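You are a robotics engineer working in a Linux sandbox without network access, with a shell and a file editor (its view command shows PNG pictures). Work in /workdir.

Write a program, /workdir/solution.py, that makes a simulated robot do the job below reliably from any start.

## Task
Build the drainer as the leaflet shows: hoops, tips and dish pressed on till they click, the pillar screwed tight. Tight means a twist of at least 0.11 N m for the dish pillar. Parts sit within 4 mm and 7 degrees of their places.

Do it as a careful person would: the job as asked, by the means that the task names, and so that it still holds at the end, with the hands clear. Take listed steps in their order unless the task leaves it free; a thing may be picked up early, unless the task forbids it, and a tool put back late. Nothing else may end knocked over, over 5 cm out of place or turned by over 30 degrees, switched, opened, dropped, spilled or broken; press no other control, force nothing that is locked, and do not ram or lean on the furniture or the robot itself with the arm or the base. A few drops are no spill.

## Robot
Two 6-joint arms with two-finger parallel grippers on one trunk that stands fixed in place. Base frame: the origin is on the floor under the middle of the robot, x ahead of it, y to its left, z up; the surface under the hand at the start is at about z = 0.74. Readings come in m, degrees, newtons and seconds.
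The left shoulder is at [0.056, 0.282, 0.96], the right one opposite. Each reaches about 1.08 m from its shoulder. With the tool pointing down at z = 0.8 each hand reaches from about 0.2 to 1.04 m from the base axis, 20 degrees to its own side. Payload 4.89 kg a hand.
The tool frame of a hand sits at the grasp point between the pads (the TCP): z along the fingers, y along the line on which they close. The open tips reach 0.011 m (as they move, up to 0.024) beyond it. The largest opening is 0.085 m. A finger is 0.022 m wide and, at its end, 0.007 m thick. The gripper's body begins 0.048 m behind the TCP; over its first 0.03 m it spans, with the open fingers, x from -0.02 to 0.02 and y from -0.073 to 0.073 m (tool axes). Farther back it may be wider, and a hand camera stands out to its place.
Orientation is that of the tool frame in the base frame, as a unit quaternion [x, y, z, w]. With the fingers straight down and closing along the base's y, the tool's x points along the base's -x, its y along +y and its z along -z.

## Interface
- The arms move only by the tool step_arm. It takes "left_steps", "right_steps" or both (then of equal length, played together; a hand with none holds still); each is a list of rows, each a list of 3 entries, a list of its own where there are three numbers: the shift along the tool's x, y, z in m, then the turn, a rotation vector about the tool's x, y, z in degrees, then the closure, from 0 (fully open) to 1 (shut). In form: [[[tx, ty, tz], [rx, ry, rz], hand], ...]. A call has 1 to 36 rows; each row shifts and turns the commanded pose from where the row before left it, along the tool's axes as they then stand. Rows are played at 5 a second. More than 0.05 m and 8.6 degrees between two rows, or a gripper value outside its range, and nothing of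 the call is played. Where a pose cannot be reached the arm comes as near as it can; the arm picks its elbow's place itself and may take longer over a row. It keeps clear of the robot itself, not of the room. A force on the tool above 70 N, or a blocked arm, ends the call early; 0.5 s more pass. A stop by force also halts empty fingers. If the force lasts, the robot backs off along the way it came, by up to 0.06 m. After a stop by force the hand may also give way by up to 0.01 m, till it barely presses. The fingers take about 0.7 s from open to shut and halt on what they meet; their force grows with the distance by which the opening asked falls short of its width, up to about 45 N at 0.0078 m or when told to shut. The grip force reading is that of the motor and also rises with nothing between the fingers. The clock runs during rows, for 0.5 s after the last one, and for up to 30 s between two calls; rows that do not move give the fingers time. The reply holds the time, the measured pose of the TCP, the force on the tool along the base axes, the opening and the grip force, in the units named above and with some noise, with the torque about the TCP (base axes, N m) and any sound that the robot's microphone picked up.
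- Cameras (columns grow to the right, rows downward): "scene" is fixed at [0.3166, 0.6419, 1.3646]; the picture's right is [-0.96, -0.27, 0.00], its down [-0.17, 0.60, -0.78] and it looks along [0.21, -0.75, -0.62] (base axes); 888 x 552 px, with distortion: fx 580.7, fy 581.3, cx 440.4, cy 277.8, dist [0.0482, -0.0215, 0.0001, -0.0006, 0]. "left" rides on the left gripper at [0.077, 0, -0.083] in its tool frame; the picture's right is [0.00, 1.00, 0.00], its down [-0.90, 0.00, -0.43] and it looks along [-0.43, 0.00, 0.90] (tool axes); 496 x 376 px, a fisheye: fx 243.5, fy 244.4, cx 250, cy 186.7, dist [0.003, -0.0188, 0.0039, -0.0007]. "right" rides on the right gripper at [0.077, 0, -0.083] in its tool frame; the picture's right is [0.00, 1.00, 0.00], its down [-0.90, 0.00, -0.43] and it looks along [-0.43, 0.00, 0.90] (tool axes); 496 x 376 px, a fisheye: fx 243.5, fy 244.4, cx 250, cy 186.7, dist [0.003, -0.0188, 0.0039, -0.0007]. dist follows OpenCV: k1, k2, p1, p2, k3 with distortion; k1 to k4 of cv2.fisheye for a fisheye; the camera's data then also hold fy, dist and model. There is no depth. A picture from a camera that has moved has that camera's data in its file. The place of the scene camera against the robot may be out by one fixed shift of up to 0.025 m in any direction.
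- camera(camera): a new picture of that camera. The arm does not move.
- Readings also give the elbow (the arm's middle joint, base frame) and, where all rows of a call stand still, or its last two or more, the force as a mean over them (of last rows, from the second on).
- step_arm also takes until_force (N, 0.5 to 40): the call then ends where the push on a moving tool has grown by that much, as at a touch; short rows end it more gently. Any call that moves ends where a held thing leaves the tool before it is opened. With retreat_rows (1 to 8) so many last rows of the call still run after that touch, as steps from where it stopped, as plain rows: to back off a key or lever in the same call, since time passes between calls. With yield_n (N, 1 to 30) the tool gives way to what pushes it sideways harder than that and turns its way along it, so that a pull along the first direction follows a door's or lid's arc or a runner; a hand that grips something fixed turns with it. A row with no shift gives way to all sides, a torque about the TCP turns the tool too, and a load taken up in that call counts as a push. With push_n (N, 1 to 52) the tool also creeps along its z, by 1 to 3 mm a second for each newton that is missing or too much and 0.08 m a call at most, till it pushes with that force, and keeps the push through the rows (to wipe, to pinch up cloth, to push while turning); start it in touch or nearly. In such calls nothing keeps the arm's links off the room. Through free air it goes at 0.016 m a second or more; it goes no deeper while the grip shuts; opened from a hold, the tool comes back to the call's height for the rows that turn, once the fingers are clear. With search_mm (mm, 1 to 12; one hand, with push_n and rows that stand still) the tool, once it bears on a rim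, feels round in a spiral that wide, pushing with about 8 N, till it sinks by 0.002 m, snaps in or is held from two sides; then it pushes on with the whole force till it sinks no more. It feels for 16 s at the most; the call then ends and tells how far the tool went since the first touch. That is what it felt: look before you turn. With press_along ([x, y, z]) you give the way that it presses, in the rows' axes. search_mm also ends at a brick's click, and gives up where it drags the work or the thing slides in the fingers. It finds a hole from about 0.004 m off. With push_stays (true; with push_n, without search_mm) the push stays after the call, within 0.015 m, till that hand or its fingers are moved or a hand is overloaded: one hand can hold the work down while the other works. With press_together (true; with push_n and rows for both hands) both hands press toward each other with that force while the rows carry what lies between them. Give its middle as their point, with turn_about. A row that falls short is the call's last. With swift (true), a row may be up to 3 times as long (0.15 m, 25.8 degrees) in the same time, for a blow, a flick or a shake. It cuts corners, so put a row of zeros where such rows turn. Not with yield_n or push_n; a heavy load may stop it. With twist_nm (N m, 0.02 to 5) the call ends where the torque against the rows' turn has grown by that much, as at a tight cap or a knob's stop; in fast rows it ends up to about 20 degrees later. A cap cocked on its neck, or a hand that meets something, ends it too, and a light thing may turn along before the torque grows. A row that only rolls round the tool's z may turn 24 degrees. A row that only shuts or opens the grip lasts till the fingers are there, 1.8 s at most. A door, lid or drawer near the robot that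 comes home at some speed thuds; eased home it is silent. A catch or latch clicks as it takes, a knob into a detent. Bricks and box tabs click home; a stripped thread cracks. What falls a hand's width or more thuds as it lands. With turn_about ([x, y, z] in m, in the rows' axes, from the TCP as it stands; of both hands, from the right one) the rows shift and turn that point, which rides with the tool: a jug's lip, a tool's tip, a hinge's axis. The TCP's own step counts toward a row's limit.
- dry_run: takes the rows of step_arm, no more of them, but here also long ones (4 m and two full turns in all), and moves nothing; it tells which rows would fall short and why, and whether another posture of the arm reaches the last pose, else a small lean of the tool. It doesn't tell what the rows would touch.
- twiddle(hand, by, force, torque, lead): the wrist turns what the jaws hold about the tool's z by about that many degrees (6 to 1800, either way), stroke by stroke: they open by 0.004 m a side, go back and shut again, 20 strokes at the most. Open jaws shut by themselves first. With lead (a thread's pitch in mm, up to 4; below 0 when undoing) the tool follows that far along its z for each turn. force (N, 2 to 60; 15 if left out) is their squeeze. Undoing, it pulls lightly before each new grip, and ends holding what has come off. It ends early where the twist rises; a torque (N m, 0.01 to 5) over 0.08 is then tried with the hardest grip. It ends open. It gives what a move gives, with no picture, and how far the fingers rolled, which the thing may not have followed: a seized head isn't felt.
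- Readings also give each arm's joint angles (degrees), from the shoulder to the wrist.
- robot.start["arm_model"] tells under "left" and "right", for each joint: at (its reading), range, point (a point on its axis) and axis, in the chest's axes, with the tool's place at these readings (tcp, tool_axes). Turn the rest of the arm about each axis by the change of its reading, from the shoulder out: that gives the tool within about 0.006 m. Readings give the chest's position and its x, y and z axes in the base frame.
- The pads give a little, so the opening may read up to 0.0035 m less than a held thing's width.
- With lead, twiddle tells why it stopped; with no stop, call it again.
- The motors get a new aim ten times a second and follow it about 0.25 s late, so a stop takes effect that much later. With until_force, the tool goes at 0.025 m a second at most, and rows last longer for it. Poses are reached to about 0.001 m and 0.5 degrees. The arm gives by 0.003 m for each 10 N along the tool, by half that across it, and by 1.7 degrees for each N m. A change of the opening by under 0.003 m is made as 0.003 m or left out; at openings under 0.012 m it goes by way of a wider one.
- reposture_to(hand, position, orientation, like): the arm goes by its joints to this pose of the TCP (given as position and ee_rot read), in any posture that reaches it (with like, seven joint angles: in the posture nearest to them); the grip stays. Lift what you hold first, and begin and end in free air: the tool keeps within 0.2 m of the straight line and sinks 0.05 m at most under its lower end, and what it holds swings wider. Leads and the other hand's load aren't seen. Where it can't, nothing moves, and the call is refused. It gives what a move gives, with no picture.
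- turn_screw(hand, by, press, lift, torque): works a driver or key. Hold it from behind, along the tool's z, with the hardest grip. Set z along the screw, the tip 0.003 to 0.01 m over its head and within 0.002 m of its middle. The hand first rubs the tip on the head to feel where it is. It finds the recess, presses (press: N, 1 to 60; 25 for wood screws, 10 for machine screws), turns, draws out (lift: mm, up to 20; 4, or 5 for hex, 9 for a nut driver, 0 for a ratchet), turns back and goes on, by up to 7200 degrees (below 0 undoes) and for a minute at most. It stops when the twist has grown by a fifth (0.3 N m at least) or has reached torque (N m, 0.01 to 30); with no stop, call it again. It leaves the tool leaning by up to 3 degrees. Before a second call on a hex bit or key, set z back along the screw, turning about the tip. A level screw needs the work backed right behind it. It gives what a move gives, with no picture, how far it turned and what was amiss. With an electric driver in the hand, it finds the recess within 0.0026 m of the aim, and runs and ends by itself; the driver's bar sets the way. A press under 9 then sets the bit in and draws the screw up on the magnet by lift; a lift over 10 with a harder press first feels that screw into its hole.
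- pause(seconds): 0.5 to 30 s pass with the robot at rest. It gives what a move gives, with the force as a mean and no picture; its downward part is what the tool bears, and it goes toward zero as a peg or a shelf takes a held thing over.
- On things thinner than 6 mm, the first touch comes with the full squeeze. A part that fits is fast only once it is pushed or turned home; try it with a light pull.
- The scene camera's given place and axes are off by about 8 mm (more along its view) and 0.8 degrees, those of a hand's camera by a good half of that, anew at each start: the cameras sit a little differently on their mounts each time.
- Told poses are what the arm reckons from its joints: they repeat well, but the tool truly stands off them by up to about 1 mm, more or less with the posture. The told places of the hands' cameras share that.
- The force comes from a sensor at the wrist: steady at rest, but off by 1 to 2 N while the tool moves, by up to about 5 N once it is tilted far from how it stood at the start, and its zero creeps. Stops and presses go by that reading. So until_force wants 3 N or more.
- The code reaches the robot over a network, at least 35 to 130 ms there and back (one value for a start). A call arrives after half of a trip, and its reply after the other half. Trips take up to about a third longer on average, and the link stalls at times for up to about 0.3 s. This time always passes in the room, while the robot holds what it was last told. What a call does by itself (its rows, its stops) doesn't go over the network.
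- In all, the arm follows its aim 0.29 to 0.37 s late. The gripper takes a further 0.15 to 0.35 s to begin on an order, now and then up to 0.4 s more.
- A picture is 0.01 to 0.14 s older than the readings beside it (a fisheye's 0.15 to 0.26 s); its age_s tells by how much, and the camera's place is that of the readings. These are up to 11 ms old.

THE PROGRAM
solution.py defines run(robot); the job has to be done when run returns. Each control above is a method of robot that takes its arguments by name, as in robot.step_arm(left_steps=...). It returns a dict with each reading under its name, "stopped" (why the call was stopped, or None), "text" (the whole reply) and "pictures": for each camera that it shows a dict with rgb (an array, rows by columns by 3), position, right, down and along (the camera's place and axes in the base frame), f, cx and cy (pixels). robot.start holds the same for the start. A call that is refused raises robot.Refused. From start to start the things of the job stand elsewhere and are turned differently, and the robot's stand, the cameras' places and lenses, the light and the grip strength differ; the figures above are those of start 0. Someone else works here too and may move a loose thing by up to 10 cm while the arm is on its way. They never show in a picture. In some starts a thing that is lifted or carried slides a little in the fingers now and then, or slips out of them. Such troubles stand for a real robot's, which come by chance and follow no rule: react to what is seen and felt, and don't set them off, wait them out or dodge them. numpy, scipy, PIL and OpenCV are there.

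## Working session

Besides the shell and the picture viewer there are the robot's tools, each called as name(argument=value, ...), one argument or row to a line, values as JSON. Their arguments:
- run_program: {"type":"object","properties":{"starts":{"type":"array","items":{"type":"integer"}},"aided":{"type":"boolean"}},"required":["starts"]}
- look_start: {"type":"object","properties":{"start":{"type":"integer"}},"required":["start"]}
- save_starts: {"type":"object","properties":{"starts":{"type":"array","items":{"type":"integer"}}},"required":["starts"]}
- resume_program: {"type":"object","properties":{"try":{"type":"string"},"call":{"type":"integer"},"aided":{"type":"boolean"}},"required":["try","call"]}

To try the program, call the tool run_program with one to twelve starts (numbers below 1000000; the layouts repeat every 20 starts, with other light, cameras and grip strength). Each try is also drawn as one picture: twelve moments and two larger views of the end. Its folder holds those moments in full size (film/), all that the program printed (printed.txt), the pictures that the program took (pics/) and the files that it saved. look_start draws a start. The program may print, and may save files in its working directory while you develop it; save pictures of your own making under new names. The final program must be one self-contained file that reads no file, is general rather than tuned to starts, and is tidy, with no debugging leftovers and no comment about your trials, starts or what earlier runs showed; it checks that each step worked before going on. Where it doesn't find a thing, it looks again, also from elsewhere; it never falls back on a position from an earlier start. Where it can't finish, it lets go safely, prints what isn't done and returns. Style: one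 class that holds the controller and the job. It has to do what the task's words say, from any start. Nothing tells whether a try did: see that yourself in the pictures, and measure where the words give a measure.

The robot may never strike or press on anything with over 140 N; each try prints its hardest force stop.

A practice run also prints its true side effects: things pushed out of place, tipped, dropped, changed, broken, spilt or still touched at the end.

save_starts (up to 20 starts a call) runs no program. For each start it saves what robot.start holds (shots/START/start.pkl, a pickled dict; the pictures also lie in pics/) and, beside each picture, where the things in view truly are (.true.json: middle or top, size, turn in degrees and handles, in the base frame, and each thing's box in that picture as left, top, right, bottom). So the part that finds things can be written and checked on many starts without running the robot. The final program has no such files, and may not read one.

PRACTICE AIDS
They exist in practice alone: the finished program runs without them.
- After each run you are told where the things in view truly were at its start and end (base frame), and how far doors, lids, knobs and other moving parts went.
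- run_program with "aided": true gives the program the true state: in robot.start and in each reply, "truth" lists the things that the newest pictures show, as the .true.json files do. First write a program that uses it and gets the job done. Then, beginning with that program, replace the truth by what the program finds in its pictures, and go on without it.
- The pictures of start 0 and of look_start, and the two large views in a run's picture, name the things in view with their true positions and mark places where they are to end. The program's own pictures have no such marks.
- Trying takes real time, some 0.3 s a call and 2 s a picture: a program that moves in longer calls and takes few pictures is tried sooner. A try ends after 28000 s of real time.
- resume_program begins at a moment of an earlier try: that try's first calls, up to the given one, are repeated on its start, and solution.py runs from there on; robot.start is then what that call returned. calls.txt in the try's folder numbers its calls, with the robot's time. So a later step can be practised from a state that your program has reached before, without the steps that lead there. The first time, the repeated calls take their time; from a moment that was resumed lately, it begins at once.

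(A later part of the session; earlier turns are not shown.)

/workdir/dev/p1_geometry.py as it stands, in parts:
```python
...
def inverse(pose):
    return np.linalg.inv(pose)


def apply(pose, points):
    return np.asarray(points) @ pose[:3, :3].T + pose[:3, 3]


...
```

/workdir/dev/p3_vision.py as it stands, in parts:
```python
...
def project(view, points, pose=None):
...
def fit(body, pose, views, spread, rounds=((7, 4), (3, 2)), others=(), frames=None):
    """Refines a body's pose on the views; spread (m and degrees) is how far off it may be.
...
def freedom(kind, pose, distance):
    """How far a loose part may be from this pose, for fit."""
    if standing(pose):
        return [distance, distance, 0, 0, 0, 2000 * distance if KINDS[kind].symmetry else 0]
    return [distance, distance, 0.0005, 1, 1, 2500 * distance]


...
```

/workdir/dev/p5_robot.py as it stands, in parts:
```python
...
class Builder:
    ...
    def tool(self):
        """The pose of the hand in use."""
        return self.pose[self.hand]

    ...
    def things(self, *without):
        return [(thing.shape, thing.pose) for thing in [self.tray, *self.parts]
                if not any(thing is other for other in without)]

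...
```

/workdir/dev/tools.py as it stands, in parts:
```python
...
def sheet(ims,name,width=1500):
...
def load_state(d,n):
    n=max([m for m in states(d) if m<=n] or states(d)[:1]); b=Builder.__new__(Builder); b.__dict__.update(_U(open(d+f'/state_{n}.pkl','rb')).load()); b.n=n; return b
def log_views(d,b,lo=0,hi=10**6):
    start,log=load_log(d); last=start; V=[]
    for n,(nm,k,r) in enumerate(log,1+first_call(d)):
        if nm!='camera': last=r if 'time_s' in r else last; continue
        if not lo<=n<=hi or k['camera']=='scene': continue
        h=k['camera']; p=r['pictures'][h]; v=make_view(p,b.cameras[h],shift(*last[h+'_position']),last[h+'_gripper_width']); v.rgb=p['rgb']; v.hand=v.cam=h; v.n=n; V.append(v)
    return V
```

run_program(
  starts=[20,22,24,25,26,29,30,38],
)

```text
start 20: the program ran to its end; ended at 130 s after 60 calls; force stops 0; side effects: none; picture: runs/006_start20/film.png
truly, at the start (base frame, m): cup peg middle [0.728, -0.03, 0.787], turned -39.0 degrees; cup peg middle [0.737, -0.169, 0.787], turned 123.0 degrees; cup peg middle [0.492, -0.301, 0.787], turned -118.0 degrees; cup peg middle [0.68, -0.308, 0.787], turned 179.0 degrees; chopstick cup middle [0.574, -0.277, 0.78], turned 158.0 degrees; cup divider middle [0.389, -0.334, 0.787], turned 103.0 degrees; plate hoop middle [0.431, 0.285, 0.776], turned -171.0 degrees; plate hoop middle [0.485, 0.243, 0.776], turned 166.0 degrees; plate hoop middle [0.542, 0.247, 0.776], turned -169.0 degrees; plate hoop middle [0.588, 0.236, 0.776], turned 179.0 degrees; plate hoop middle [0.726, 0.235, 0.776], turned -178.0 degrees; plate hoop middle [0.666, 0.242, 0.776], turned 166.0 degrees; peg tip middle [0.449, -0.007, 0.751], turned 112.0 degrees; peg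 tip middle [0.397, -0.074, 0.751], turned -69.0 degrees; peg tip middle [0.386, 0.205, 0.751], turned -23.0 degrees; peg tip middle [0.505, -0.229, 0.751], turned 145.0 degrees
truly, at the end (base frame, m): cup peg middle [0.728, -0.03, 0.787], turned -39.0 degrees; cup peg middle [0.737, -0.169, 0.787], turned 123.0 degrees; cup peg middle [0.492, -0.301, 0.787], turned -118.0 degrees; cup peg middle [0.68, -0.308, 0.787], turned 179.0 degrees; chopstick cup middle [0.574, -0.277, 0.78], turned 158.0 degrees; cup divider middle [0.389, -0.334, 0.787], turned 103.0 degrees; plate hoop middle [0.431, 0.285, 0.776], turned -171.0 degrees; plate hoop middle [0.485, 0.243, 0.776], turned 166.0 degrees; plate hoop middle [0.542, 0.247, 0.776], turned -169.0 degrees; plate hoop middle [0.588, 0.236, 0.776], turned 179.0 degrees; plate hoop middle [0.726, 0.235, 0.776], turned -178.0 degrees; plate hoop middle [0.622, -0.063, 0.786], turned 91.0 degrees; peg tip middle [0.449, -0.007, 0.751], turned 112.0 degrees; peg tip middle [0.397, -0.074, 0.751], turned -69.0 degrees; peg tip middle [0.386, 0.205, 0.751], turned -23.0 degrees; peg tip middle [0.505, -0.229, 0.751], turned 145.0 degrees
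 -0.023,  0.745]), np.float64(0.82))
calibrated right [-0.4  3.4 -2.3] [ 0.5899 -0.0195  0.74  ] 0.81
calibrated left [2.  1.  1.6] [ 0.59   -0.0201  0.74  ] 0.75
  part divider [ 0.39  -0.334  0.74 ] 0.97 tilt 0
  part dish [ 0.4  -0.23  0.74] 0.97 tilt 0
  part peg [ 0.493 -0.301  0.74 ] 0.96 tilt 0
  part tip [ 0.449 -0.007  0.74 ] 0.94 tilt 0
  part tip [ 0.505 -0.228  0.74 ] 0.93 tilt 0
  part tip [ 0.397 -0.074  0.74 ] 0.92 tilt 0
  part peg [ 0.728 -0.03   0.74 ] 0.92 tilt 0
  part tip [0.386 0.205 0.74 ] 0.91 tilt 0
  part hoop [0.431 0.284 0.74 ] 0.91 tilt 0
  part peg [ 0.737 -0.168  0.74 ] 0.91 tilt 0
  part hoop [0.542 0.247 0.74 ] 0.88 tilt 0
  part hoop [0.485 0.243 0.74 ] 0.87 tilt 0
  part hoop [0.589 0.236 0.74 ] 0.85 tilt 0
  part hoop [0.666 0.242 0.74 ] 0.82 tilt 0
  part hoop [0.727 0.234 0.74 ] 0.8 tilt 0
  part cup [ 0.575 -0.277  0.74 ] 0.8 tilt 0
  part peg [ 0.681 -0.309  0.74 ] 0.75 tilt 0
  part pillar [0.424 0.137 0.754] 0.91 tilt 90
== checkpoint 46
pick hoop left [0.666 0.242 0.74 ] yaw 75 to 0 lean 0 cost 0.6 t 84.6
   confirm hoop 0.74 387 [-0.1  0.5  0. ]
   held 0.8 213 [-0.28  0.19 -0.17  0.22 -0.03 -0.41] 0.0099
   held 0.4 64 [ 0.05  0.13  0.03  0.16 -0.15  0.05] 0.0099
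   slid? 0.77 61 [5.8 0.1 0.3] [0.1 5.  0. ]
   tray 0.8 4070 [ 0.42  0.46 -0.59 -0.07 -0.01  0.01]
   height [ 0.5 -0.7  4.3] [0.6, -0.5, 1.1] False
   height [ 0.5 -0.9  4.2] [0.5, -0.6, 1.8] False
      #58 step_arm {'push_n': 10, 'search_mm': 3} 126.2 ['the left tool went since the first touch: [-0.0001, -0.0002, -0.0016]']
   height [ 0.2 -0.9  2.4] [2.9, -1.6, 7.7] False
   pushed False [0.4, -1.1, 0.4]
Traceback (most recent call last):
  File "solution.py", line 1441, in run
    b.build()
    ~~~~~~~^^
  File "solution.py", line 1368, in build
    self.work()
    ~~~~~~~~~^^
  File "solution.py", line 1363, in work
    self.next_step()
    ~~~~~~~~~~~~~~^^
  File "solution.py", line 1328, in next_step
    self.fasten(site)
    ~~~~~~~~~~~^^^^^^
  File "solution.py", line 1270, in fasten
    self.let_go()
    ~~~~~~~~~~~^^
  File "solution.py", line 1207, in let_go
    self.move(*self.clear_of(held.part, self.tool, held.opening)[upright(turn(y=180) @ self.tool):], within=0.003)
               ~~~~~~~~~~~~~~~~~~~~~~~~~~~~~~~~~~~~~~~~~~~~~~~~~^^^^^^^^^^^^^^^^^^^^^^^^^^^^^^^^^^^
TypeError: slice indices must be integers or None or have an __index__ method

END  mishaps 0
real 419 s, cpu 7 s, calls 60, 278 MB

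start 22: the program ran to its end; ended at 134 s after 59 calls; force stops 0; side effects: none; picture: runs/006_start22/film.png
truly, at the start (base frame, m): cup peg middle [0.528, -0.19, 0.787], turned -132.0 degrees; cup peg middle [0.873, -0.276, 0.787], turned -4.0 degrees; cup peg middle [0.534, -0.25, 0.787], turned 123.0 degrees; cup peg middle [0.463, -0.07, 0.787], turned 111.0 degrees; chopstick cup middle [0.683, -0.186, 0.78], turned -57.0 degrees; cup divider middle [0.566, -0.319, 0.787], turned -78.0 degrees; plate hoop middle [0.471, 0.326, 0.776], turned 176.0 degrees; plate hoop middle [0.511, 0.261, 0.776], turned -175.0 degrees; plate hoop middle [0.58, 0.313, 0.776], turned 156.0 degrees; plate hoop middle [0.642, 0.274, 0.776], turned 173.0 degrees; plate hoop middle [0.693, 0.25, 0.776], turned 167.0 degrees; plate hoop middle [0.824, 0.296, 0.776], turned 162.0 degrees; peg tip middle [0.47, -0.127, 0.751], turned 129.0 degrees; peg tip middle [0.486, 0.041, 0.751], turned -1.0 degrees; peg tip middle [0.496, 0.166, 0.751], turned -36.0 degrees; peg tip middle [0.497, 0.111, 0.751], turned 31.0 degrees
truly, at the end (base frame, m): cup peg middle [0.528, -0.19, 0.787], turned -132.0 degrees; cup peg middle [0.873, -0.276, 0.787], turned -4.0 degrees; cup peg middle [0.534, -0.25, 0.787], turned 123.0 degrees; cup peg middle [0.463, -0.07, 0.787], turned 111.0 degrees; chopstick cup middle [0.683, -0.186, 0.78], turned -57.0 degrees; cup divider middle [0.566, -0.319, 0.787], turned -78.0 degrees; plate hoop middle [0.471, 0.326, 0.776], turned 176.0 degrees; plate hoop middle [0.511, 0.261, 0.776], turned -175.0 degrees; plate hoop middle [0.58, 0.313, 0.776], turned 156.0 degrees; plate hoop middle [0.642, 0.274, 0.776], turned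 173.0 degrees; plate hoop middle [0.671, -0.012, 0.785], turned 89.0 degrees; plate hoop middle [0.824, 0.296, 0.776], turned 162.0 degrees; peg tip middle [0.47, -0.127, 0.751], turned 129.0 degrees; peg tip middle [0.486, 0.041, 0.751], turned -1.0 degrees; peg tip middle [0.496, 0.166, 0.751], turned -36.0 degrees; peg tip middle [0.497, 0.111, 0.751], turned 31.0 degrees
-1.1] [0.6398 0.0299 0.74  ] 0.65
  part dish [ 0.429 -0.269  0.74 ] 0.97 tilt 0
  part divider [ 0.566 -0.319  0.74 ] 0.96 tilt 0
  part tip [0.497 0.11  0.74 ] 0.94 tilt 0
  part tip [0.485 0.04  0.74 ] 0.94 tilt 0
  part tip [0.496 0.166 0.74 ] 0.94 tilt 0
  part tip [ 0.47  -0.127  0.74 ] 0.93 tilt 0
  part peg [ 0.463 -0.07   0.74 ] 0.92 tilt 0
  part hoop [0.471 0.325 0.74 ] 0.9 tilt 0
  part peg [ 0.528 -0.191  0.74 ] 0.88 tilt 0
  part peg [ 0.534 -0.25   0.74 ] 0.87 tilt 0
  part peg [ 0.874 -0.275  0.74 ] 0.85 tilt 0
  part hoop [0.693 0.251 0.74 ] 0.84 tilt 0
  part hoop [0.642 0.274 0.74 ] 0.83 tilt 0
  part hoop [0.58  0.312 0.74 ] 0.82 tilt 0
  part cup [ 0.683 -0.186  0.74 ] 0.81 tilt 0
  part hoop [0.511 0.262 0.74 ] 0.8 tilt 0
  part pillar [ 0.734 -0.313  0.754] 0.78 tilt 90
  part hoop [0.824 0.296 0.74 ] 0.62 tilt 0
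== checkpoint 44
pick hoop left [0.693 0.251 0.74 ] yaw 76 to 0 lean 0 cost 0.6 t 83.7
   confirm hoop 0.84 281 [ 0.2 -0.4  0. ]
   held 0.54 210 [-0.29 -0.44 -0.14 -0.06  0.    0.09] 0.01
   slid? 0.71 198 [ 0.9 -0.1 -0.5] [-0.   6.   0.2]
   held 0.39 63 [-0.11  0.13 -0.01  0.13 -0.31  0.05] 0.01
   slid? 0.72 63 [6.1 0.1 0.1] [0.1 5.1 0. ]
   tray 0.81 3988 [ 0.19  0.36  0.25 -0.01 -0.01  0.01]
   move off 1.32 0.23
   height [ 0.  -0.3  4.1] [0.0, -0.6, 0.2] False
   height [ 0.4 -0.4  4.2] [0.1, -0.1, 0.7] False
      #57 step_arm {'push_n': 10, 'search_mm': 3} 131.1 ['the left tool went since the first touch: [0.0029, 0.0011, -0.0039]']
   height [3.4 0.5 0.2] [0.7, -2.1, 7.1] False
      #58 step_arm {'until_force': 24} 133.0 ['heard: snap']
   pushed True [2.1, -2.4, 1.5]
Traceback (most recent call last):
  File "solution.py", line 1441, in run
    b.build()
    ~~~~~~~^^
  File "solution.py", line 1368, in build
    self.work()
    ~~~~~~~~~^^
  File "solution.py", line 1363, in work
    self.next_step()
    ~~~~~~~~~~~~~~^^
  File "solution.py", line 1328, in next_step
    self.fasten(site)
    ~~~~~~~~~~~^^^^^^
  File "solution.py", line 1270, in fasten
    self.let_go()
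    ~~~~~~~~~~~^^
  File "solution.py", line 1207, in let_go
    self.move(*self.clear_of(held.part, self.tool, held.opening)[upright(turn(y=180) @ self.tool):], within=0.003)
               ~~~~~~~~~~~~~~~~~~~~~~~~~~~~~~~~~~~~~~~~~~~~~~~~~^^^^^^^^^^^^^^^^^^^^^^^^^^^^^^^^^^^
TypeError: slice indices must be integers or None or have an __index__ method

END  mishaps 0
real 429 s, cpu 12 s, calls 59, 277 MB

start 24: the program ran to its end; ended at 120 s after 57 calls; force stops 0; side effects: none; picture: runs/006_start24/film.png
truly, at the start (base frame, m): cup peg middle [0.744, -0.357, 0.787], turned 77.0 degrees; cup peg middle [0.686, -0.326, 0.787], turned -5.0 degrees; cup peg middle [0.743, -0.257, 0.787], turned 7.0 degrees; cup peg middle [0.538, -0.365, 0.787], turned -52.0 degrees; chopstick cup middle [0.577, -0.281, 0.78], turned -57.0 degrees; cup divider middle [0.473, -0.372, 0.787], turned -116.0 degrees; plate hoop middle [0.463, 0.173, 0.776], turned -172.0 degrees; plate hoop middle [0.509, 0.126, 0.776], turned -179.0 degrees; plate hoop middle [0.592, 0.204, 0.776], turned -171.0 degrees; plate hoop middle [0.643, 0.189, 0.776], turned -176.0 degrees; plate hoop middle [0.688, 0.185, 0.776], turned -180.0 degrees; plate hoop middle [0.766, 0.223, 0.776], turned -158.0 degrees; peg tip middle [0.641, 0.106, 0.751], turned -121.0 degrees; peg tip middle [0.429, -0.132, 0.751], turned 48.0 degrees; peg tip middle [0.441, -0.07, 0.751], turned -81.0 degrees; peg tip middle [0.481, -0.304, 0.751], turned -134.0 degrees
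truly, at the end (base frame, m): cup peg middle [0.744, -0.357, 0.787], turned 77.0 degrees; cup peg middle [0.686, -0.326, 0.787], turned -5.0 degrees; cup peg middle [0.743, -0.257, 0.787], turned 7.0 degrees; cup peg middle [0.538, -0.365, 0.787], turned -52.0 degrees; chopstick cup middle [0.577, -0.281, 0.78], turned -57.0 degrees; cup divider middle [0.473, -0.372, 0.787], turned -116.0 degrees; plate hoop middle [0.463, 0.173, 0.776], turned -172.0 degrees; plate hoop middle [0.509, 0.126, 0.776], turned -179.0 degrees; plate hoop middle [0.592, 0.204, 0.776], turned -171.0 degrees; plate hoop middle [0.643, 0.189, 0.776], turned -176.0 degrees; plate hoop middle [0.688, 0.185, 0.776], turned -180.0 degrees; plate hoop middle [0.668, -0.113, 0.785], turned 90.0 degrees; peg tip middle [0.641, 0.106, 0.751], turned -121.0 degrees; peg tip middle [0.429, -0.132, 0.751], turned 48.0 degrees; peg tip middle [0.441, -0.07, 0.751], turned -81.0 degrees; peg tip middle [0.481, -0.304, 0.751], turned -134.0 degrees
tray (array([ 0.631, -0.072,  0.755]), np.float64(0.81))
calibrated right [-3.1 -0.5 -6.6] [ 0.64 -0.07  0.74] 0.78
calibrated left [-0.1  2.7 14.7] [ 0.6399 -0.0701  0.74  ] 0.73
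  part divider [ 0.474 -0.373  0.74 ] 0.96 tilt 0
  part tip [0.641 0.106 0.74 ] 0.92 tilt 0
  part tip [ 0.43  -0.134  0.74 ] 0.92 tilt 0
  part tip [ 0.442 -0.071  0.74 ] 0.91 tilt 0
  part dish [ 0.45  -0.224  0.74 ] 0.9 tilt 0
  part tip [ 0.482 -0.304  0.74 ] 0.88 tilt 0
  part peg [ 0.744 -0.257  0.74 ] 0.88 tilt 0
  part hoop [0.463 0.172 0.74 ] 0.86 tilt 0
  part hoop [0.509 0.126 0.74 ] 0.84 tilt 0
  part hoop [0.643 0.188 0.74 ] 0.83 tilt 0
  part hoop [0.592 0.203 0.74 ] 0.79 tilt 0
  part peg [ 0.539 -0.366  0.74 ] 0.78 tilt 0
  part hoop [0.767 0.221 0.74 ] 0.77 tilt 0
  part cup [ 0.578 -0.28   0.74 ] 0.76 tilt 0
  part pillar [ 0.508 -0.169  0.754] 0.9 tilt 90
  part peg [ 0.687 -0.326  0.74 ] 0.72 tilt 0
  part hoop [0.688 0.184 0.74 ] 0.69 tilt 0
  part peg [ 0.746 -0.357  0.74 ] 0.66 tilt 0
== checkpoint 45
pick hoop left [0.767 0.221 0.74 ] yaw 112 to 0 lean 0 cost 1.0 t 83.7
   confirm hoop 0.89 303 [-0.8  1.7  0. ]
   held 0.67 215 [-0.01 -0.52 -0.14 -0.02 -0.05  0.03] 0.01
   slid? 0.74 204 [ 0.9 -0.4 -0.5] [-0.   6.   0.1]
   held 0.51 42 [ 0.   -0.03 -0.04 -0.04  0.01 -0.01] 0.01
   slid? 0.74 44 [-0.5 -0.   3.4] [-0.  1. -0.]
   tray 0.79 4096 [-0.12  0.24 -0.2  -0.12 -0.03 -0.03]
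   height [-0.1  0.1 -2.7] [0.9, 0.7, 0.8] False
      #56 step_arm {'until_force': 24} 118.0 ['heard: snap']
   pushed True [0.1, 0.0, 1.4]
Traceback (most recent call last):
  File "solution.py", line 1441, in run
    b.build()
    ~~~~~~~^^
  File "solution.py", line 1368, in build
    self.work()
    ~~~~~~~~~^^
  File "solution.py", line 1363, in work
    self.next_step()
    ~~~~~~~~~~~~~~^^
  File "solution.py", line 1328, in next_step
    self.fasten(site)
    ~~~~~~~~~~~^^^^^^
  File "solution.py", line 1270, in fasten
    self.let_go()
    ~~~~~~~~~~~^^
  File "solution.py", line 1207, in let_go
    self.move(*self.clear_of(held.part, self.tool, held.opening)[upright(turn(y=180) @ self.tool):], within=0.003)
               ~~~~~~~~~~~~~~~~~~~~~~~~~~~~~~~~~~~~~~~~~~~~~~~~~^^^^^^^^^^^^^^^^^^^^^^^^^^^^^^^^^^^
TypeError: slice indices must be integers or None or have an __index__ method

END  mishaps 0
real 367 s, cpu 15 s, calls 57, 278 MB

start 25: the program ran to its end; ended at 117 s after 58 calls; force stops 0; side effects: none; picture: runs/006_start25/film.png
truly, at the start (base frame, m): cup peg middle [0.421, -0.019, 0.787], turned 125.0 degrees; cup peg middle [0.741, -0.203, 0.787], turned -141.0 degrees; cup peg middle [0.744, 0.036, 0.787], turned 126.0 degrees; cup peg middle [0.667, -0.297, 0.787], turned 132.0 degrees; chopstick cup middle [0.556, -0.252, 0.78], turned -172.0 degrees; cup divider middle [0.469, -0.305, 0.787], turned 107.0 degrees; plate hoop middle [0.437, 0.189, 0.776], turned 177.0 degrees; plate hoop middle [0.493, 0.208, 0.776], turned -179.0 degrees; plate hoop middle [0.531, 0.255, 0.776], turned -174.0 degrees; plate hoop middle [0.587, 0.244, 0.776], turned 160.0 degrees; plate hoop middle [0.728, 0.245,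 0.776], turned 179.0 degrees; plate hoop middle [0.653, 0.257, 0.776], turned -159.0 degrees; peg tip middle [0.407, 0.069, 0.751], turned -142.0 degrees; peg tip middle [0.454, -0.121, 0.751], turned -59.0 degrees; peg tip middle [0.456, 0.278, 0.751], turned 83.0 degrees; peg tip middle [0.366, -0.218, 0.751], turned -169.0 degrees
truly, at the end (base frame, m): cup peg middle [0.421, -0.019, 0.787], turned 125.0 degrees; cup peg middle [0.741, -0.203, 0.787], turned -141.0 degrees; cup peg middle [0.744, 0.036, 0.787], turned 126.0 degrees; cup peg middle [0.667, -0.297, 0.787], turned 132.0 degrees; chopstick cup middle [0.556, -0.252, 0.78], turned -172.0 degrees; cup divider middle [0.469, -0.305, 0.787], turned 107.0 degrees; plate hoop middle [0.437, 0.189, 0.776], turned 177.0 degrees; plate hoop middle [0.493, 0.208, 0.776], turned -179.0 degrees; plate hoop middle [0.531, 0.255, 0.776], turned -174.0 degrees; plate hoop middle [0.619, -0.063, 0.785], turned 90.0 degrees; plate hoop middle [0.728, 0.245, 0.776], turned 179.0 degrees; plate hoop middle [0.653, 0.257, 0.776], turned -159.0 degrees; peg tip middle [0.407, 0.069, 0.751], turned -142.0 degrees; peg tip middle [0.454, -0.121, 0.751], turned -59.0 degrees; peg tip middle [0.456, 0.278, 0.751], turned 83.0 degrees; peg tip middle [0.366, -0.218, 0.751], turned -169.0 degrees
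tray (array([ 0.591, -0.025,  0.745]), np.float64(0.46))
calibrated right [ 4.3  0.4 -0.9] [ 0.5898 -0.02    0.74  ] 0.79
calibrated left [ 3.8 -2.1 -0.6] [ 0.5891 -0.021   0.74  ] 0.64
  part divider [ 0.468 -0.305  0.74 ] 0.98 tilt 0
  part dish [ 0.451 -0.188  0.74 ] 0.97 tilt 0
  part tip [ 0.454 -0.122  0.74 ] 0.94 tilt 0
  part peg [0.744 0.037 0.74 ] 0.92 tilt 0
  part tip [ 0.366 -0.219  0.74 ] 0.92 tilt 0
  part peg [ 0.421 -0.02   0.74 ] 0.91 tilt 0
  part peg [ 0.741 -0.202  0.74 ] 0.89 tilt 0
  part tip [0.406 0.068 0.74 ] 0.89 tilt 0
  part tip [0.455 0.277 0.74 ] 0.87 tilt 0
  part hoop [0.652 0.256 0.74 ] 0.8 tilt 0
  part hoop [0.436 0.188 0.74 ] 0.8 tilt 0
  part hoop [0.53  0.253 0.74 ] 0.78 tilt 0
  part cup [ 0.557 -0.253  0.74 ] 0.76 tilt 0
  part pillar [ 0.381 -0.121  0.754] 0.88 tilt 91
  part hoop [0.492 0.208 0.74 ] 0.75 tilt 0
  part hoop [0.586 0.243 0.74 ] 0.73 tilt 0
  part hoop [0.727 0.242 0.74 ] 0.71 tilt 0
  part peg [ 0.668 -0.298  0.74 ] 0.7 tilt 0
== checkpoint 46
pick hoop left [0.586 0.243 0.74 ] yaw 69 to 0 lean 0 cost 0.6 t 83.7
   confirm hoop 0.85 330 [-0.   0.2  0. ]
   held 0.9 211 [ 0.02  0.06 -0.26  0.02  0.02 -0.19] 0.01
   held 0.51 38 [ 0.13  0.05  0.09  0.05 -0.34  0.01] 0.01
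   slid? 0.71 41 [-0.2  0.   3.9] [0.  0.6 0. ]
   tray 0.77 4067 [ 0.09  0.25 -0.77 -0.04  0.02  0.09]
   height [0.2 0.1 6.7] [-0.1, 0.3, -0.5] False
      #57 step_arm {'until_force': 11} 115.9 ['heard: snap']
   height [-0.2  0.5  0.6] [-2.3, 0.9, -1.1] True
Traceback (most recent call last):
  File "solution.py", line 1441, in run
    b.build()
    ~~~~~~~^^
  File "solution.py", line 1368, in build
    self.work()
    ~~~~~~~~~^^
  File "solution.py", line 1363, in work
    self.next_step()
    ~~~~~~~~~~~~~~^^
  File "solution.py", line 1328, in next_step
    self.fasten(site)
    ~~~~~~~~~~~^^^^^^
  File "solution.py", line 1270, in fasten
    self.let_go()
    ~~~~~~~~~~~^^
  File "solution.py", line 1207, in let_go
    self.move(*self.clear_of(held.part, self.tool, held.opening)[upright(turn(y=180) @ self.tool):], within=0.003)
               ~~~~~~~~~~~~~~~~~~~~~~~~~~~~~~~~~~~~~~~~~~~~~~~~~^^^^^^^^^^^^^^^^^^^^^^^^^^^^^^^^^^^
TypeError: slice indices must be integers or None or have an __index__ method

END  mishaps 0
real 354 s, cpu 16 s, calls 58, 276 MB

start 26: the program ran to its end; ended at 131 s after 59 calls; force stops 0; side effects: none; picture: runs/006_start26/film.png
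truly, at the start (base frame, m): cup peg middle [0.709, -0.37, 0.787], turned 58.0 degrees; cup peg middle [0.552, -0.351, 0.787], turned -19.0 degrees; cup peg middle [0.801, -0.265, 0.787], turned 161.0 degrees; cup peg middle [0.81, -0.312, 0.787], turned 108.0 degrees; chopstick cup middle [0.578, -0.276, 0.78], turned -98.0 degrees; cup divider middle [0.458, -0.348, 0.787], turned -4.0 degrees; plate hoop middle [0.492, 0.202, 0.776], turned -175.0 degrees; plate hoop middle [0.54, 0.183, 0.776], turned 169.0 degrees; plate hoop middle [0.598, 0.197, 0.776], turned 180.0 degrees; plate hoop middle [0.643, 0.167, 0.776], turned 174.0 degrees; plate hoop middle [0.809, 0.068, 0.776], turned 161.0 degrees; plate hoop middle [0.746, 0.218, 0.776], turned 166.0 degrees; peg tip middle [0.511, 0.285, 0.751], turned 109.0 degrees; peg tip middle [0.436, -0.054, 0.751], turned 134.0 degrees; peg tip middle [0.687, -0.279, 0.751], turned -148.0 degrees; peg tip middle [0.619, -0.359, 0.751], turned 54.0 degrees
truly, at the end (base frame, m): cup peg middle [0.709, -0.37, 0.787], turned 58.0 degrees; cup peg middle [0.552, -0.351, 0.787], turned -19.0 degrees; cup peg middle [0.801, -0.265, 0.787], turned 161.0 degrees; cup peg middle [0.81, -0.312, 0.787], turned 108.0 degrees; chopstick cup middle [0.578, -0.276, 0.78], turned -98.0 degrees; cup divider middle [0.458, -0.348, 0.787], turned -4.0 degrees; plate hoop middle [0.492, 0.202, 0.776], turned -175.0 degrees; plate hoop middle [0.54, 0.183, 0.776], turned 169.0 degrees; plate hoop middle [0.598, 0.197, 0.776], turned 180.0 degrees; plate hoop middle [0.643, 0.167, 0.776], turned 174.0 degrees; plate hoop middle [0.809, 0.068, 0.776], turned 161.0 degrees; plate hoop middle [0.671, -0.112, 0.785], turned 91.0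 degrees; peg tip middle [0.511, 0.285, 0.751], turned 109.0 degrees; peg tip middle [0.436, -0.054, 0.751], turned 134.0 degrees; peg tip middle [0.687, -0.279, 0.751], turned -148.0 degrees; peg tip middle [0.619, -0.359, 0.751], turned 54.0 degrees
 ] [ 0.6405 -0.0694  0.74  ] 0.75
calibrated left [ 5.2  2.6 -4.4] [ 0.64   -0.0699  0.74  ] 0.81
  part divider [ 0.459 -0.348  0.74 ] 0.94 tilt 0
  part dish [ 0.475 -0.225  0.74 ] 0.93 tilt 0
  part tip [0.511 0.285 0.74 ] 0.92 tilt 0
  part tip [ 0.437 -0.054  0.74 ] 0.92 tilt 0
  part hoop [0.598 0.197 0.74 ] 0.91 tilt 0
  part tip [ 0.687 -0.278  0.74 ] 0.91 tilt 0
  part hoop [0.492 0.201 0.74 ] 0.9 tilt 0
  part peg [ 0.554 -0.35   0.74 ] 0.87 tilt 0
  part hoop [0.643 0.167 0.74 ] 0.87 tilt 0
  part hoop [0.54  0.185 0.74 ] 0.86 tilt 0
  part hoop [0.81  0.068 0.74 ] 0.86 tilt 0
  part hoop [0.746 0.218 0.74 ] 0.8 tilt 0
  part peg [ 0.71 -0.37  0.74] 0.8 tilt 0
  part cup [ 0.578 -0.274  0.74 ] 0.78 tilt 0
  part peg [ 0.802 -0.264  0.74 ] 0.77 tilt 0
  part pillar [ 0.465 -0.159  0.754] 0.88 tilt 91
  part tip [ 0.62  -0.359  0.74 ] 0.86 tilt 0
  part peg [ 0.813 -0.31   0.74 ] 0.71 tilt 0
== checkpoint 45
pick hoop left [0.746 0.218 0.74 ] yaw 76 to 0 lean 0 cost 0.8 t 81.8
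   confirm hoop 0.86 370 [-0.   0.5  0. ]
   held 0.83 201 [-0.23  0.17 -0.12  0.16 -0.05 -0.36] 0.0101
   held 0.45 61 [-0.1   0.09  0.06  0.11 -0.57  0.03] 0.0101
   slid? 0.73 53 [ 6.8  0.1 -0.1] [ 0.2  5.3 -0. ]
   tray 0.88 3985 [ 0.14  0.28 -0.44 -0.05 -0.05  0.02]
   height [ 0.1 -0.3  4.1] [-0.1, -0.1, 1.3] False
   height [0.5 0.  4.2] [0.2, -0.5, 0.7] False
      #57 step_arm {'push_n': 10, 'search_mm': 3} 127.3 ['the left tool went since the first touch: [0.0011, 0.0013, -0.0039]']
   height [1.4 1.1 0.2] [3.1, -0.6, 8.3] False
      #58 step_arm {'until_force': 24} 129.2 ['heard: snap']
   pushed True [-3.0, 0.8, 1.6]
Traceback (most recent call last):
  File "solution.py", line 1441, in run
    b.build()
    ~~~~~~~^^
  File "solution.py", line 1368, in build
    self.work()
    ~~~~~~~~~^^
  File "solution.py", line 1363, in work
    self.next_step()
    ~~~~~~~~~~~~~~^^
  File "solution.py", line 1328, in next_step
    self.fasten(site)
    ~~~~~~~~~~~^^^^^^
  File "solution.py", line 1270, in fasten
    self.let_go()
    ~~~~~~~~~~~^^
  File "solution.py", line 1207, in let_go
    self.move(*self.clear_of(held.part, self.tool, held.opening)[upright(turn(y=180) @ self.tool):], within=0.003)
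               ~~~~~~~~~~~~~~~~~~~~~~~~~~~~~~~~~~~~~~~~~~~~~~~~~^^^^^^^^^^^^^^^^^^^^^^^^^^^^^^^^^^^
TypeError: slice indices must be integers or None or have an __index__ method

END  mishaps 0
real 432 s, cpu 12 s, calls 59, 276 MB

start 29: the program ran to its end; ended at 133 s after 59 calls; force stops 0; side effects: none; picture: runs/006_start29/film.png
truly, at the start (base frame, m): cup peg middle [0.713, -0.246, 0.787], turned -133.0 degrees; cup peg middle [0.706, -0.305, 0.787], turned 133.0 degrees; cup peg middle [0.574, -0.224, 0.787], turned -105.0 degrees; cup peg middle [0.51, -0.207, 0.787], turned -6.0 degrees; chopstick cup middle [0.425, -0.163, 0.78], turned 30.0 degrees; cup divider middle [0.644, -0.239, 0.787], turned 75.0 degrees; plate hoop middle [0.432, 0.28, 0.776], turned -159.0 degrees; plate hoop middle [0.425, 0.159, 0.776], turned 163.0 degrees; plate hoop middle [0.531, 0.266, 0.776], turned -158.0 degrees; plate hoop middle [0.6, 0.228, 0.776], turned -175.0 degrees; plate hoop middle [0.648, 0.242, 0.776], turned 177.0 degrees; plate hoop middle [0.78, 0.238, 0.776], turned 179.0 degrees; peg tip middle [0.697, 0.28, 0.751], turned 19.0 degrees; peg tip middle [0.76, 0.143, 0.751], turned 178.0 degrees; peg tip middle [0.36, -0.069, 0.751], turned 147.0 degrees; peg tip middle [0.375, -0.016, 0.751], turned 17.0 degrees
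truly, at the end (base frame, m): cup peg middle [0.713, -0.246, 0.787], turned -133.0 degrees; cup peg middle [0.706, -0.305, 0.787], turned 133.0 degrees; cup peg middle [0.574, -0.224, 0.787], turned -105.0 degrees; cup peg middle [0.51, -0.207, 0.787], turned -6.0 degrees; chopstick cup middle [0.425, -0.163, 0.78], turned 30.0 degrees; cup divider middle [0.644, -0.239, 0.787], turned 75.0 degrees; plate hoop middle [0.432, 0.28, 0.776], turned -159.0 degrees; plate hoop middle [0.616, -0.062, 0.785], turned 90.0 degrees; plate hoop middle [0.531, 0.266, 0.776], turned -158.0 degrees; plate hoop middle [0.6, 0.228, 0.776], turned -175.0 degrees; plate hoop middle [0.648, 0.242, 0.776], turned 177.0 degrees; plate hoop middle [0.78, 0.238, 0.776], turned 179.0 degrees; peg tip middle [0.697, 0.28, 0.751], turned 19.0 degrees; peg tip middle [0.76, 0.143, 0.751], turned 178.0 degrees; peg tip middle [0.36, -0.069, 0.751], turned 147.0 degrees; peg tip middle [0.375, -0.016, 0.751], turned 17.0 degrees
96 -0.02    0.74  ] 0.78
calibrated left [-2.3  0.9  1. ] [ 0.5896 -0.0197  0.74  ] 0.65
  part divider [ 0.644 -0.239  0.74 ] 0.97 tilt 0
  part hoop [0.432 0.28  0.74 ] 0.97 tilt 0
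  part dish [ 0.383 -0.302  0.74 ] 0.97 tilt 0
  part peg [ 0.575 -0.223  0.74 ] 0.95 tilt 0
  part peg [ 0.511 -0.206  0.74 ] 0.95 tilt 0
  part hoop [0.425 0.159 0.74 ] 0.94 tilt 0
  part tip [ 0.375 -0.016  0.74 ] 0.92 tilt 0
  part tip [ 0.36  -0.068  0.74 ] 0.92 tilt 0
  part hoop [0.531 0.266 0.74 ] 0.9 tilt 0
  part hoop [0.6   0.229 0.74 ] 0.89 tilt 0
  part peg [ 0.714 -0.246  0.74 ] 0.88 tilt 0
  part tip [0.76  0.144 0.74 ] 0.84 tilt 0
  part tip [0.697 0.281 0.74 ] 0.81 tilt 0
  part cup [ 0.425 -0.162  0.74 ] 0.81 tilt 0
  part pillar [ 0.456 -0.031  0.755] 0.91 tilt 91
  part peg [ 0.706 -0.305  0.74 ] 0.81 tilt 0
  part hoop [0.648 0.242 0.74 ] 0.75 tilt 0
  part hoop [0.78  0.237 0.74 ] 0.64 tilt 0
== checkpoint 45
pick hoop left [0.425 0.159 0.74 ] yaw 73 to 0 lean 0 cost 0.6 t 82.8
   confirm hoop 0.71 379 [-0.   0.4  0. ]
   held 0.74 204 [-0.25  0.08 -0.13  0.05 -0.09  0.79] 0.0101
   held 0.4 57 [ 0.06 -0.02  0.03 -0.03 -0.19 -0.01] 0.0101
   slid? 0.73 40 [ 6.7 -0.1 -0.3] [-0.1  5.3 -0. ]
   tray 0.76 4054 [ 0.3   0.4   0.15 -0.    0.07  0.02]
   height [-0.  -0.1  4.4] [-0.6, -0.1, 1.4] False
   height [ 0.1 -0.3  4.4] [0.2, 0.1, 0.7] False
      #57 step_arm {'push_n': 10, 'search_mm': 3} 130.2 ['the left tool went since the first touch: [-0.0015, 0.0012, -0.0038]']
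   height [-1.5  0.8  0.6] [-2.1, -3.5, 8.1] False
      #58 step_arm {'until_force': 24} 132.1 ['heard: snap']
   pushed True [-1.6, -3.0, 1.3]
Traceback (most recent call last):
  File "solution.py", line 1441, in run
    b.build()
    ~~~~~~~^^
  File "solution.py", line 1368, in build
    self.work()
    ~~~~~~~~~^^
  File "solution.py", line 1363, in work
    self.next_step()
    ~~~~~~~~~~~~~~^^
  File "solution.py", line 1328, in next_step
    self.fasten(site)
    ~~~~~~~~~~~^^^^^^
  File "solution.py", line 1270, in fasten
    self.let_go()
    ~~~~~~~~~~~^^
  File "solution.py", line 1207, in let_go
    self.move(*self.clear_of(held.part, self.tool, held.opening)[upright(turn(y=180) @ self.tool):], within=0.003)
               ~~~~~~~~~~~~~~~~~~~~~~~~~~~~~~~~~~~~~~~~~~~~~~~~~^^^^^^^^^^^^^^^^^^^^^^^^^^^^^^^^^^^
TypeError: slice indices must be integers or None or have an __index__ method

END  mishaps 0
real 422 s, cpu 14 s, calls 59, 278 MB

start 30: the program ran to its end; ended at 117 s after 63 calls; force stops 0; side effects: none; picture: runs/006_start30/film.png
truly, at the start (base frame, m): cup peg middle [0.479, -0.322, 0.787], turned 13.0 degrees; cup peg middle [0.681, -0.292, 0.787], turned 11.0 degrees; cup peg middle [0.833, 0.079, 0.787], turned 36.0 degrees; cup peg middle [0.509, -0.261, 0.787], turned -14.0 degrees; chopstick cup middle [0.754, -0.273, 0.78], turned 107.0 degrees; cup divider middle [0.639, -0.223, 0.787], turned 46.0 degrees; plate hoop middle [0.495, 0.128, 0.776], turned 150.0 degrees; plate hoop middle [0.574, 0.211, 0.776], turned 177.0 degrees; plate hoop middle [0.635, 0.283, 0.776], turned 160.0 degrees; plate hoop middle [0.696, 0.235, 0.776], turned -179.0 degrees; plate hoop middle [0.747, 0.227, 0.776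], turned -177.0 degrees; plate hoop middle [0.794, 0.201, 0.776], turned 169.0 degrees; peg tip middle [0.514, 0.339, 0.751], turned -20.0 degrees; peg tip middle [0.477, -0.04, 0.751], turned -154.0 degrees; peg tip middle [0.558, 0.126, 0.751], turned -59.0 degrees; peg tip middle [0.547, -0.042, 0.751], turned -5.0 degrees
truly, at the end (base frame, m): cup peg middle [0.479, -0.322, 0.787], turned 13.0 degrees; cup peg middle [0.681, -0.292, 0.787], turned 11.0 degrees; cup peg middle [0.833, 0.079, 0.787], turned 36.0 degrees; cup peg middle [0.509, -0.261, 0.787], turned -14.0 degrees; chopstick cup middle [0.754, -0.273, 0.78], turned 107.0 degrees; cup divider middle [0.639, -0.223, 0.787], turned 46.0 degrees; plate hoop middle [0.718, -0.063, 0.785], turned 90.0 degrees; plate hoop middle [0.574, 0.211, 0.776], turned 177.0 degrees; plate hoop middle [0.635, 0.283, 0.776], turned 160.0 degrees; plate hoop middle [0.696, 0.235, 0.776], turned -179.0 degrees; plate hoop middle [0.747, 0.227, 0.776], turned -177.0 degrees; plate hoop middle [0.794, 0.201, 0.776], turned 169.0 degrees; peg tip middle [0.514, 0.339, 0.751], turned -20.0 degrees; peg tip middle [0.477, -0.04, 0.751], turned -154.0 degrees; peg tip middle [0.558, 0.126, 0.751], turned -59.0 degrees; peg tip middle [0.547, -0.042, 0.751], turned -5.0 degrees
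tray (array([ 0.695, -0.036,  0.734]), np.float64(0.31))
calibrated right [ 3.   6.2 -9. ] [ 0.6898 -0.0201  0.74  ] 0.81
calibrated left [ 2.7 -1.4 -5.8] [ 0.6901 -0.0204  0.74  ] 0.74
  part divider [ 0.639 -0.222  0.74 ] 0.98 tilt 0
  part dish [ 0.536 -0.182  0.74 ] 0.97 tilt 0
  part hoop [0.495 0.127 0.74 ] 0.94 tilt 0
  part tip [ 0.547 -0.042  0.74 ] 0.94 tilt 0
  part tip [0.558 0.126 0.74 ] 0.94 tilt 0
  part hoop [0.635 0.283 0.74 ] 0.93 tilt 0
  part peg [ 0.509 -0.261  0.74 ] 0.93 tilt 0
  part hoop [0.574 0.212 0.74 ] 0.92 tilt 0
  part tip [ 0.478 -0.04   0.74 ] 0.92 tilt 0
  part peg [ 0.48  -0.323  0.74 ] 0.92 tilt 0
  part tip [0.514 0.338 0.74 ] 0.91 tilt 0
  part peg [0.834 0.08  0.74 ] 0.91 tilt 0
  part hoop [0.697 0.235 0.74 ] 0.89 tilt 0
  part hoop [0.747 0.228 0.74 ] 0.84 tilt 0
  part cup [ 0.754 -0.273  0.74 ] 0.81 tilt 0
  part hoop [0.795 0.201 0.74 ] 0.8 tilt 0
  part peg [ 0.681 -0.292  0.74 ] 0.77 tilt 0
  part pillar [ 0.575 -0.332  0.754] 0.9 tilt 92
== checkpoint 51
pick hoop left [0.495 0.127 0.74 ] yaw 60 to 0 lean 0 cost 0.8 t 91.5
   confirm hoop 0.85 368 [0.  0.3 0. ]
   held 0.83 210 [-0.83  0.16 -0.18 -0.05 -0.05 -0.14] 0.01
   held 0.33 54 [ 0.11 -0.04  0.05 -0.05 -0.27 -0.02] 0.01
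   slid? 0.62 62 [ 6.6 -0.1  0.1] [-0.1  5.5 -0. ]
   tray 0.79 4016 [ 0.47  0.55 -0.01  0.05 -0.03  0.07]
   height [0.1 0.1 1.4] [0.9, 1.0, 1.6] False
      #62 step_arm {'until_force': 24} 115.9 ['heard: snap']
   pushed True [-0.2, 0.1, 1.8]
Traceback (most recent call last):
  File "solution.py", line 1441, in run
    b.build()
    ~~~~~~~^^
  File "solution.py", line 1368, in build
    self.work()
    ~~~~~~~~~^^
  File "solution.py", line 1363, in work
    self.next_step()
    ~~~~~~~~~~~~~~^^
  File "solution.py", line 1328, in next_step
    self.fasten(site)
    ~~~~~~~~~~~^^^^^^
  File "solution.py", line 1270, in fasten
    self.let_go()
    ~~~~~~~~~~~^^
  File "solution.py", line 1207, in let_go
    self.move(*self.clear_of(held.part, self.tool, held.opening)[upright(turn(y=180) @ self.tool):], within=0.003)
               ~~~~~~~~~~~~~~~~~~~~~~~~~~~~~~~~~~~~~~~~~~~~~~~~~^^^^^^^^^^^^^^^^^^^^^^^^^^^^^^^^^^^
TypeError: slice indices must be integers or None or have an __index__ method

END  mishaps 0
real 349 s, cpu 8 s, calls 63, 279 MB

start 38: the program ran to its end; ended at 134 s after 59 calls; force stops 0; side effects: none; picture: runs/006_start38/film.png
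truly, at the start (base frame, m): cup peg middle [0.738, -0.113, 0.787], turned -105.0 degrees; cup peg middle [0.65, -0.194, 0.787], turned 105.0 degrees; cup peg middle [0.389, -0.281, 0.787], turned 98.0 degrees; cup peg middle [0.788, -0.291, 0.787], turned 48.0 degrees; chopstick cup middle [0.547, -0.221, 0.78], turned -134.0 degrees; cup divider middle [0.71, -0.214, 0.787], turned -79.0 degrees; plate hoop middle [0.391, 0.283, 0.776], turned -167.0 degrees; plate hoop middle [0.481, 0.319, 0.776], turned -162.0 degrees; plate hoop middle [0.543, 0.284, 0.776], turned 174.0 degrees; plate hoop middle [0.583, 0.302, 0.776], turned 177.0 degrees; plate hoop middle [0.65, 0.273, 0.776], turned 179.0 degrees; plate hoop middle [0.719, 0.32, 0.776], turned 161.0 degrees; peg tip middle [0.492, 0.231, 0.751], turned 79.0 degrees; peg tip middle [0.383, 0.186, 0.751], turned 93.0 degrees; peg tip middle [0.441, 0.167, 0.751], turned -96.0 degrees; peg tip middle [0.372, -0.005, 0.751], turned -63.0 degrees
truly, at the end (base frame, m): cup peg middle [0.738, -0.113, 0.787], turned -105.0 degrees; cup peg middle [0.65, -0.194, 0.787], turned 105.0 degrees; cup peg middle [0.389, -0.281, 0.787], turned 98.0 degrees; cup peg middle [0.788, -0.291, 0.787], turned 48.0 degrees; chopstick cup middle [0.547, -0.221, 0.78], turned -134.0 degrees; cup divider middle [0.71, -0.214, 0.787], turned -79.0 degrees; plate hoop middle [0.391, 0.283, 0.776], turned -167.0 degrees; plate hoop middle [0.481, 0.319, 0.776], turned -162.0 degrees; plate hoop middle [0.543, 0.284, 0.776], turned 174.0 degrees; plate hoop middle [0.583, 0.302, 0.776], turned 177.0 degrees; plate hoop middle [0.65, 0.273, 0.776], turned 179.0 degrees; plate hoop middle [0.622, -0.013, 0.786], turned 90.0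 degrees; peg tip middle [0.492, 0.231, 0.751], turned 79.0 degrees; peg tip middle [0.383, 0.186, 0.751], turned 93.0 degrees; peg tip middle [0.441, 0.167, 0.751], turned -96.0 degrees; peg tip middle [0.372, -0.005, 0.751], turned -63.0 degrees
88, 0.034, 0.744]), np.float64(0.94))
calibrated right [-4.5 -0.1  3.3] [0.5891 0.0303 0.74  ] 0.86
calibrated left [1.6 1.3 0.2] [0.5898 0.0291 0.74  ] 0.82
  part dish [ 0.422 -0.154  0.74 ] 0.97 tilt 0
  part divider [ 0.71  -0.213  0.74 ] 0.96 tilt 0
  part tip [0.44  0.166 0.74 ] 0.94 tilt 0
  part tip [0.491 0.23  0.74 ] 0.93 tilt 0
  part tip [ 0.372 -0.005  0.74 ] 0.92 tilt 0
  part tip [0.383 0.185 0.74 ] 0.92 tilt 0
  part hoop [0.482 0.318 0.74 ] 0.91 tilt 0
  part hoop [0.391 0.281 0.74 ] 0.9 tilt 0
  part peg [ 0.738 -0.112  0.74 ] 0.9 tilt 0
  part peg [ 0.389 -0.28   0.74 ] 0.9 tilt 0
  part cup [ 0.547 -0.221  0.74 ] 0.87 tilt 0
  part peg [ 0.65  -0.193  0.74 ] 0.86 tilt 0
  part hoop [0.583 0.301 0.74 ] 0.8 tilt 0
  part peg [ 0.789 -0.29   0.74 ] 0.79 tilt 0
  part hoop [0.65  0.272 0.74 ] 0.79 tilt 0
  part hoop [0.72  0.319 0.74 ] 0.76 tilt 0
  part pillar [ 0.649 -0.149  0.754] 0.89 tilt 91
  part hoop [0.543 0.282 0.74 ] 0.74 tilt 0
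== checkpoint 45
pick hoop left [0.72  0.319 0.74 ] yaw 71 to 0 lean 0 cost 0.7 t 83.8
   confirm hoop 0.76 283 [-0.3  0.5  0. ]
   held 0.87 215 [-0.55 -0.09 -0.14 -0.07 -0.09 -0.33] 0.0099
   held 0.38 60 [ 0.04 -0.01  0.03 -0.   -0.36 -0.  ] 0.0099
   slid? 0.71 37 [ 6.8  0.  -0.1] [0.  5.2 0. ]
   tray 0.85 4060 [ 0.25  0.2  -0.19 -0.09 -0.01  0.  ]
   height [0.1 0.2 4.7] [-0.3, -0.6, 0.6] False
   height [-0.3  0.1  4.4] [-0.3, -0.4, 0.7] False
      #57 step_arm {'push_n': 10, 'search_mm': 3} 130.6 ['the left tool went since the first touch: [-0.0004, 0.0011, -0.0015]']
   height [-0.7  1.3  3. ] [-0.6, -1.4, 8.9] False
   pushed False [-0.4, -0.3, 1.2]
Traceback (most recent call last):
  File "solution.py", line 1441, in run
    b.build()
    ~~~~~~~^^
  File "solution.py", line 1368, in build
    self.work()
    ~~~~~~~~~^^
  File "solution.py", line 1363, in work
    self.next_step()
    ~~~~~~~~~~~~~~^^
  File "solution.py", line 1328, in next_step
    self.fasten(site)
    ~~~~~~~~~~~^^^^^^
  File "solution.py", line 1270, in fasten
    self.let_go()
    ~~~~~~~~~~~^^
  File "solution.py", line 1207, in let_go
    self.move(*self.clear_of(held.part, self.tool, held.opening)[upright(turn(y=180) @ self.tool):], within=0.003)
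               ~~~~~~~~~~~~~~~~~~~~~~~~~~~~~~~~~~~~~~~~~~~~~~~~~^^^^^^^^^^^^^^^^^^^^^^^^^^^^^^^^^^^
TypeError: slice indices must be integers or None or have an __index__ method

END  mishaps 0
real 413 s, cpu 13 s, calls 59, 278 MB
```

```bash
cd /workdir; cat > dev/t10.py <<'E'
exec(open('/workdir/dev/tools.py').read())
ims=[]
for s in (20,26):
    d=f'/workdir/runs/006_start{s}'; b=load_state(d,45); V=log_views(d,b,b.n,400)
    v=V[1]; part=min([p for p in b.parts if p.kind=='hoop'],key=lambda p:np.linalg.norm((p.pose-v.tool)[:2,3]))
    f=fit(part.shape,part.pose,[V[0]],freedom('hoop',part.pose,.004),others=b.things(part)); H=inverse(v.tool)@f.pose
    for v,sp in ((V[1],[0.0015, 0.001, 0.0005, 0.3, 0.3, 1.0]),(V[2],[0.0007, 0.0003, 0.0007, 0.3, 1.0, 0.3])):
        f=fit(part.shape,H,[v],sp,others=b.things(part),frames=[v.tool]); H=f.pose
        l=f.lines[0]; px=project(v,apply(v.tool@H,l.points))
        x0,x1,y0,y1=205,295,150,290
        im=cv2.resize(v.rgb[y0:y1,x0:x1],None,fx=4,fy=4,interpolation=cv2.INTER_CUBIC); 
        ok=(np.abs(l.offset)<1.3)&(l.clear>.3)
        for p,o in zip(px,ok): cv2.circle(im,tuple(int(a) for a in ((p-(x0,y0)+.5)*4-.5)*16),18,(0,255,0) if o else (255,0,0),-1,cv2.LINE_AA,4)
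        ims.append(im[::-1,::-1])
sheet(ims,'/workdir/v/s.png')
E
python dev/t10.py
```

```text
(no output)
```

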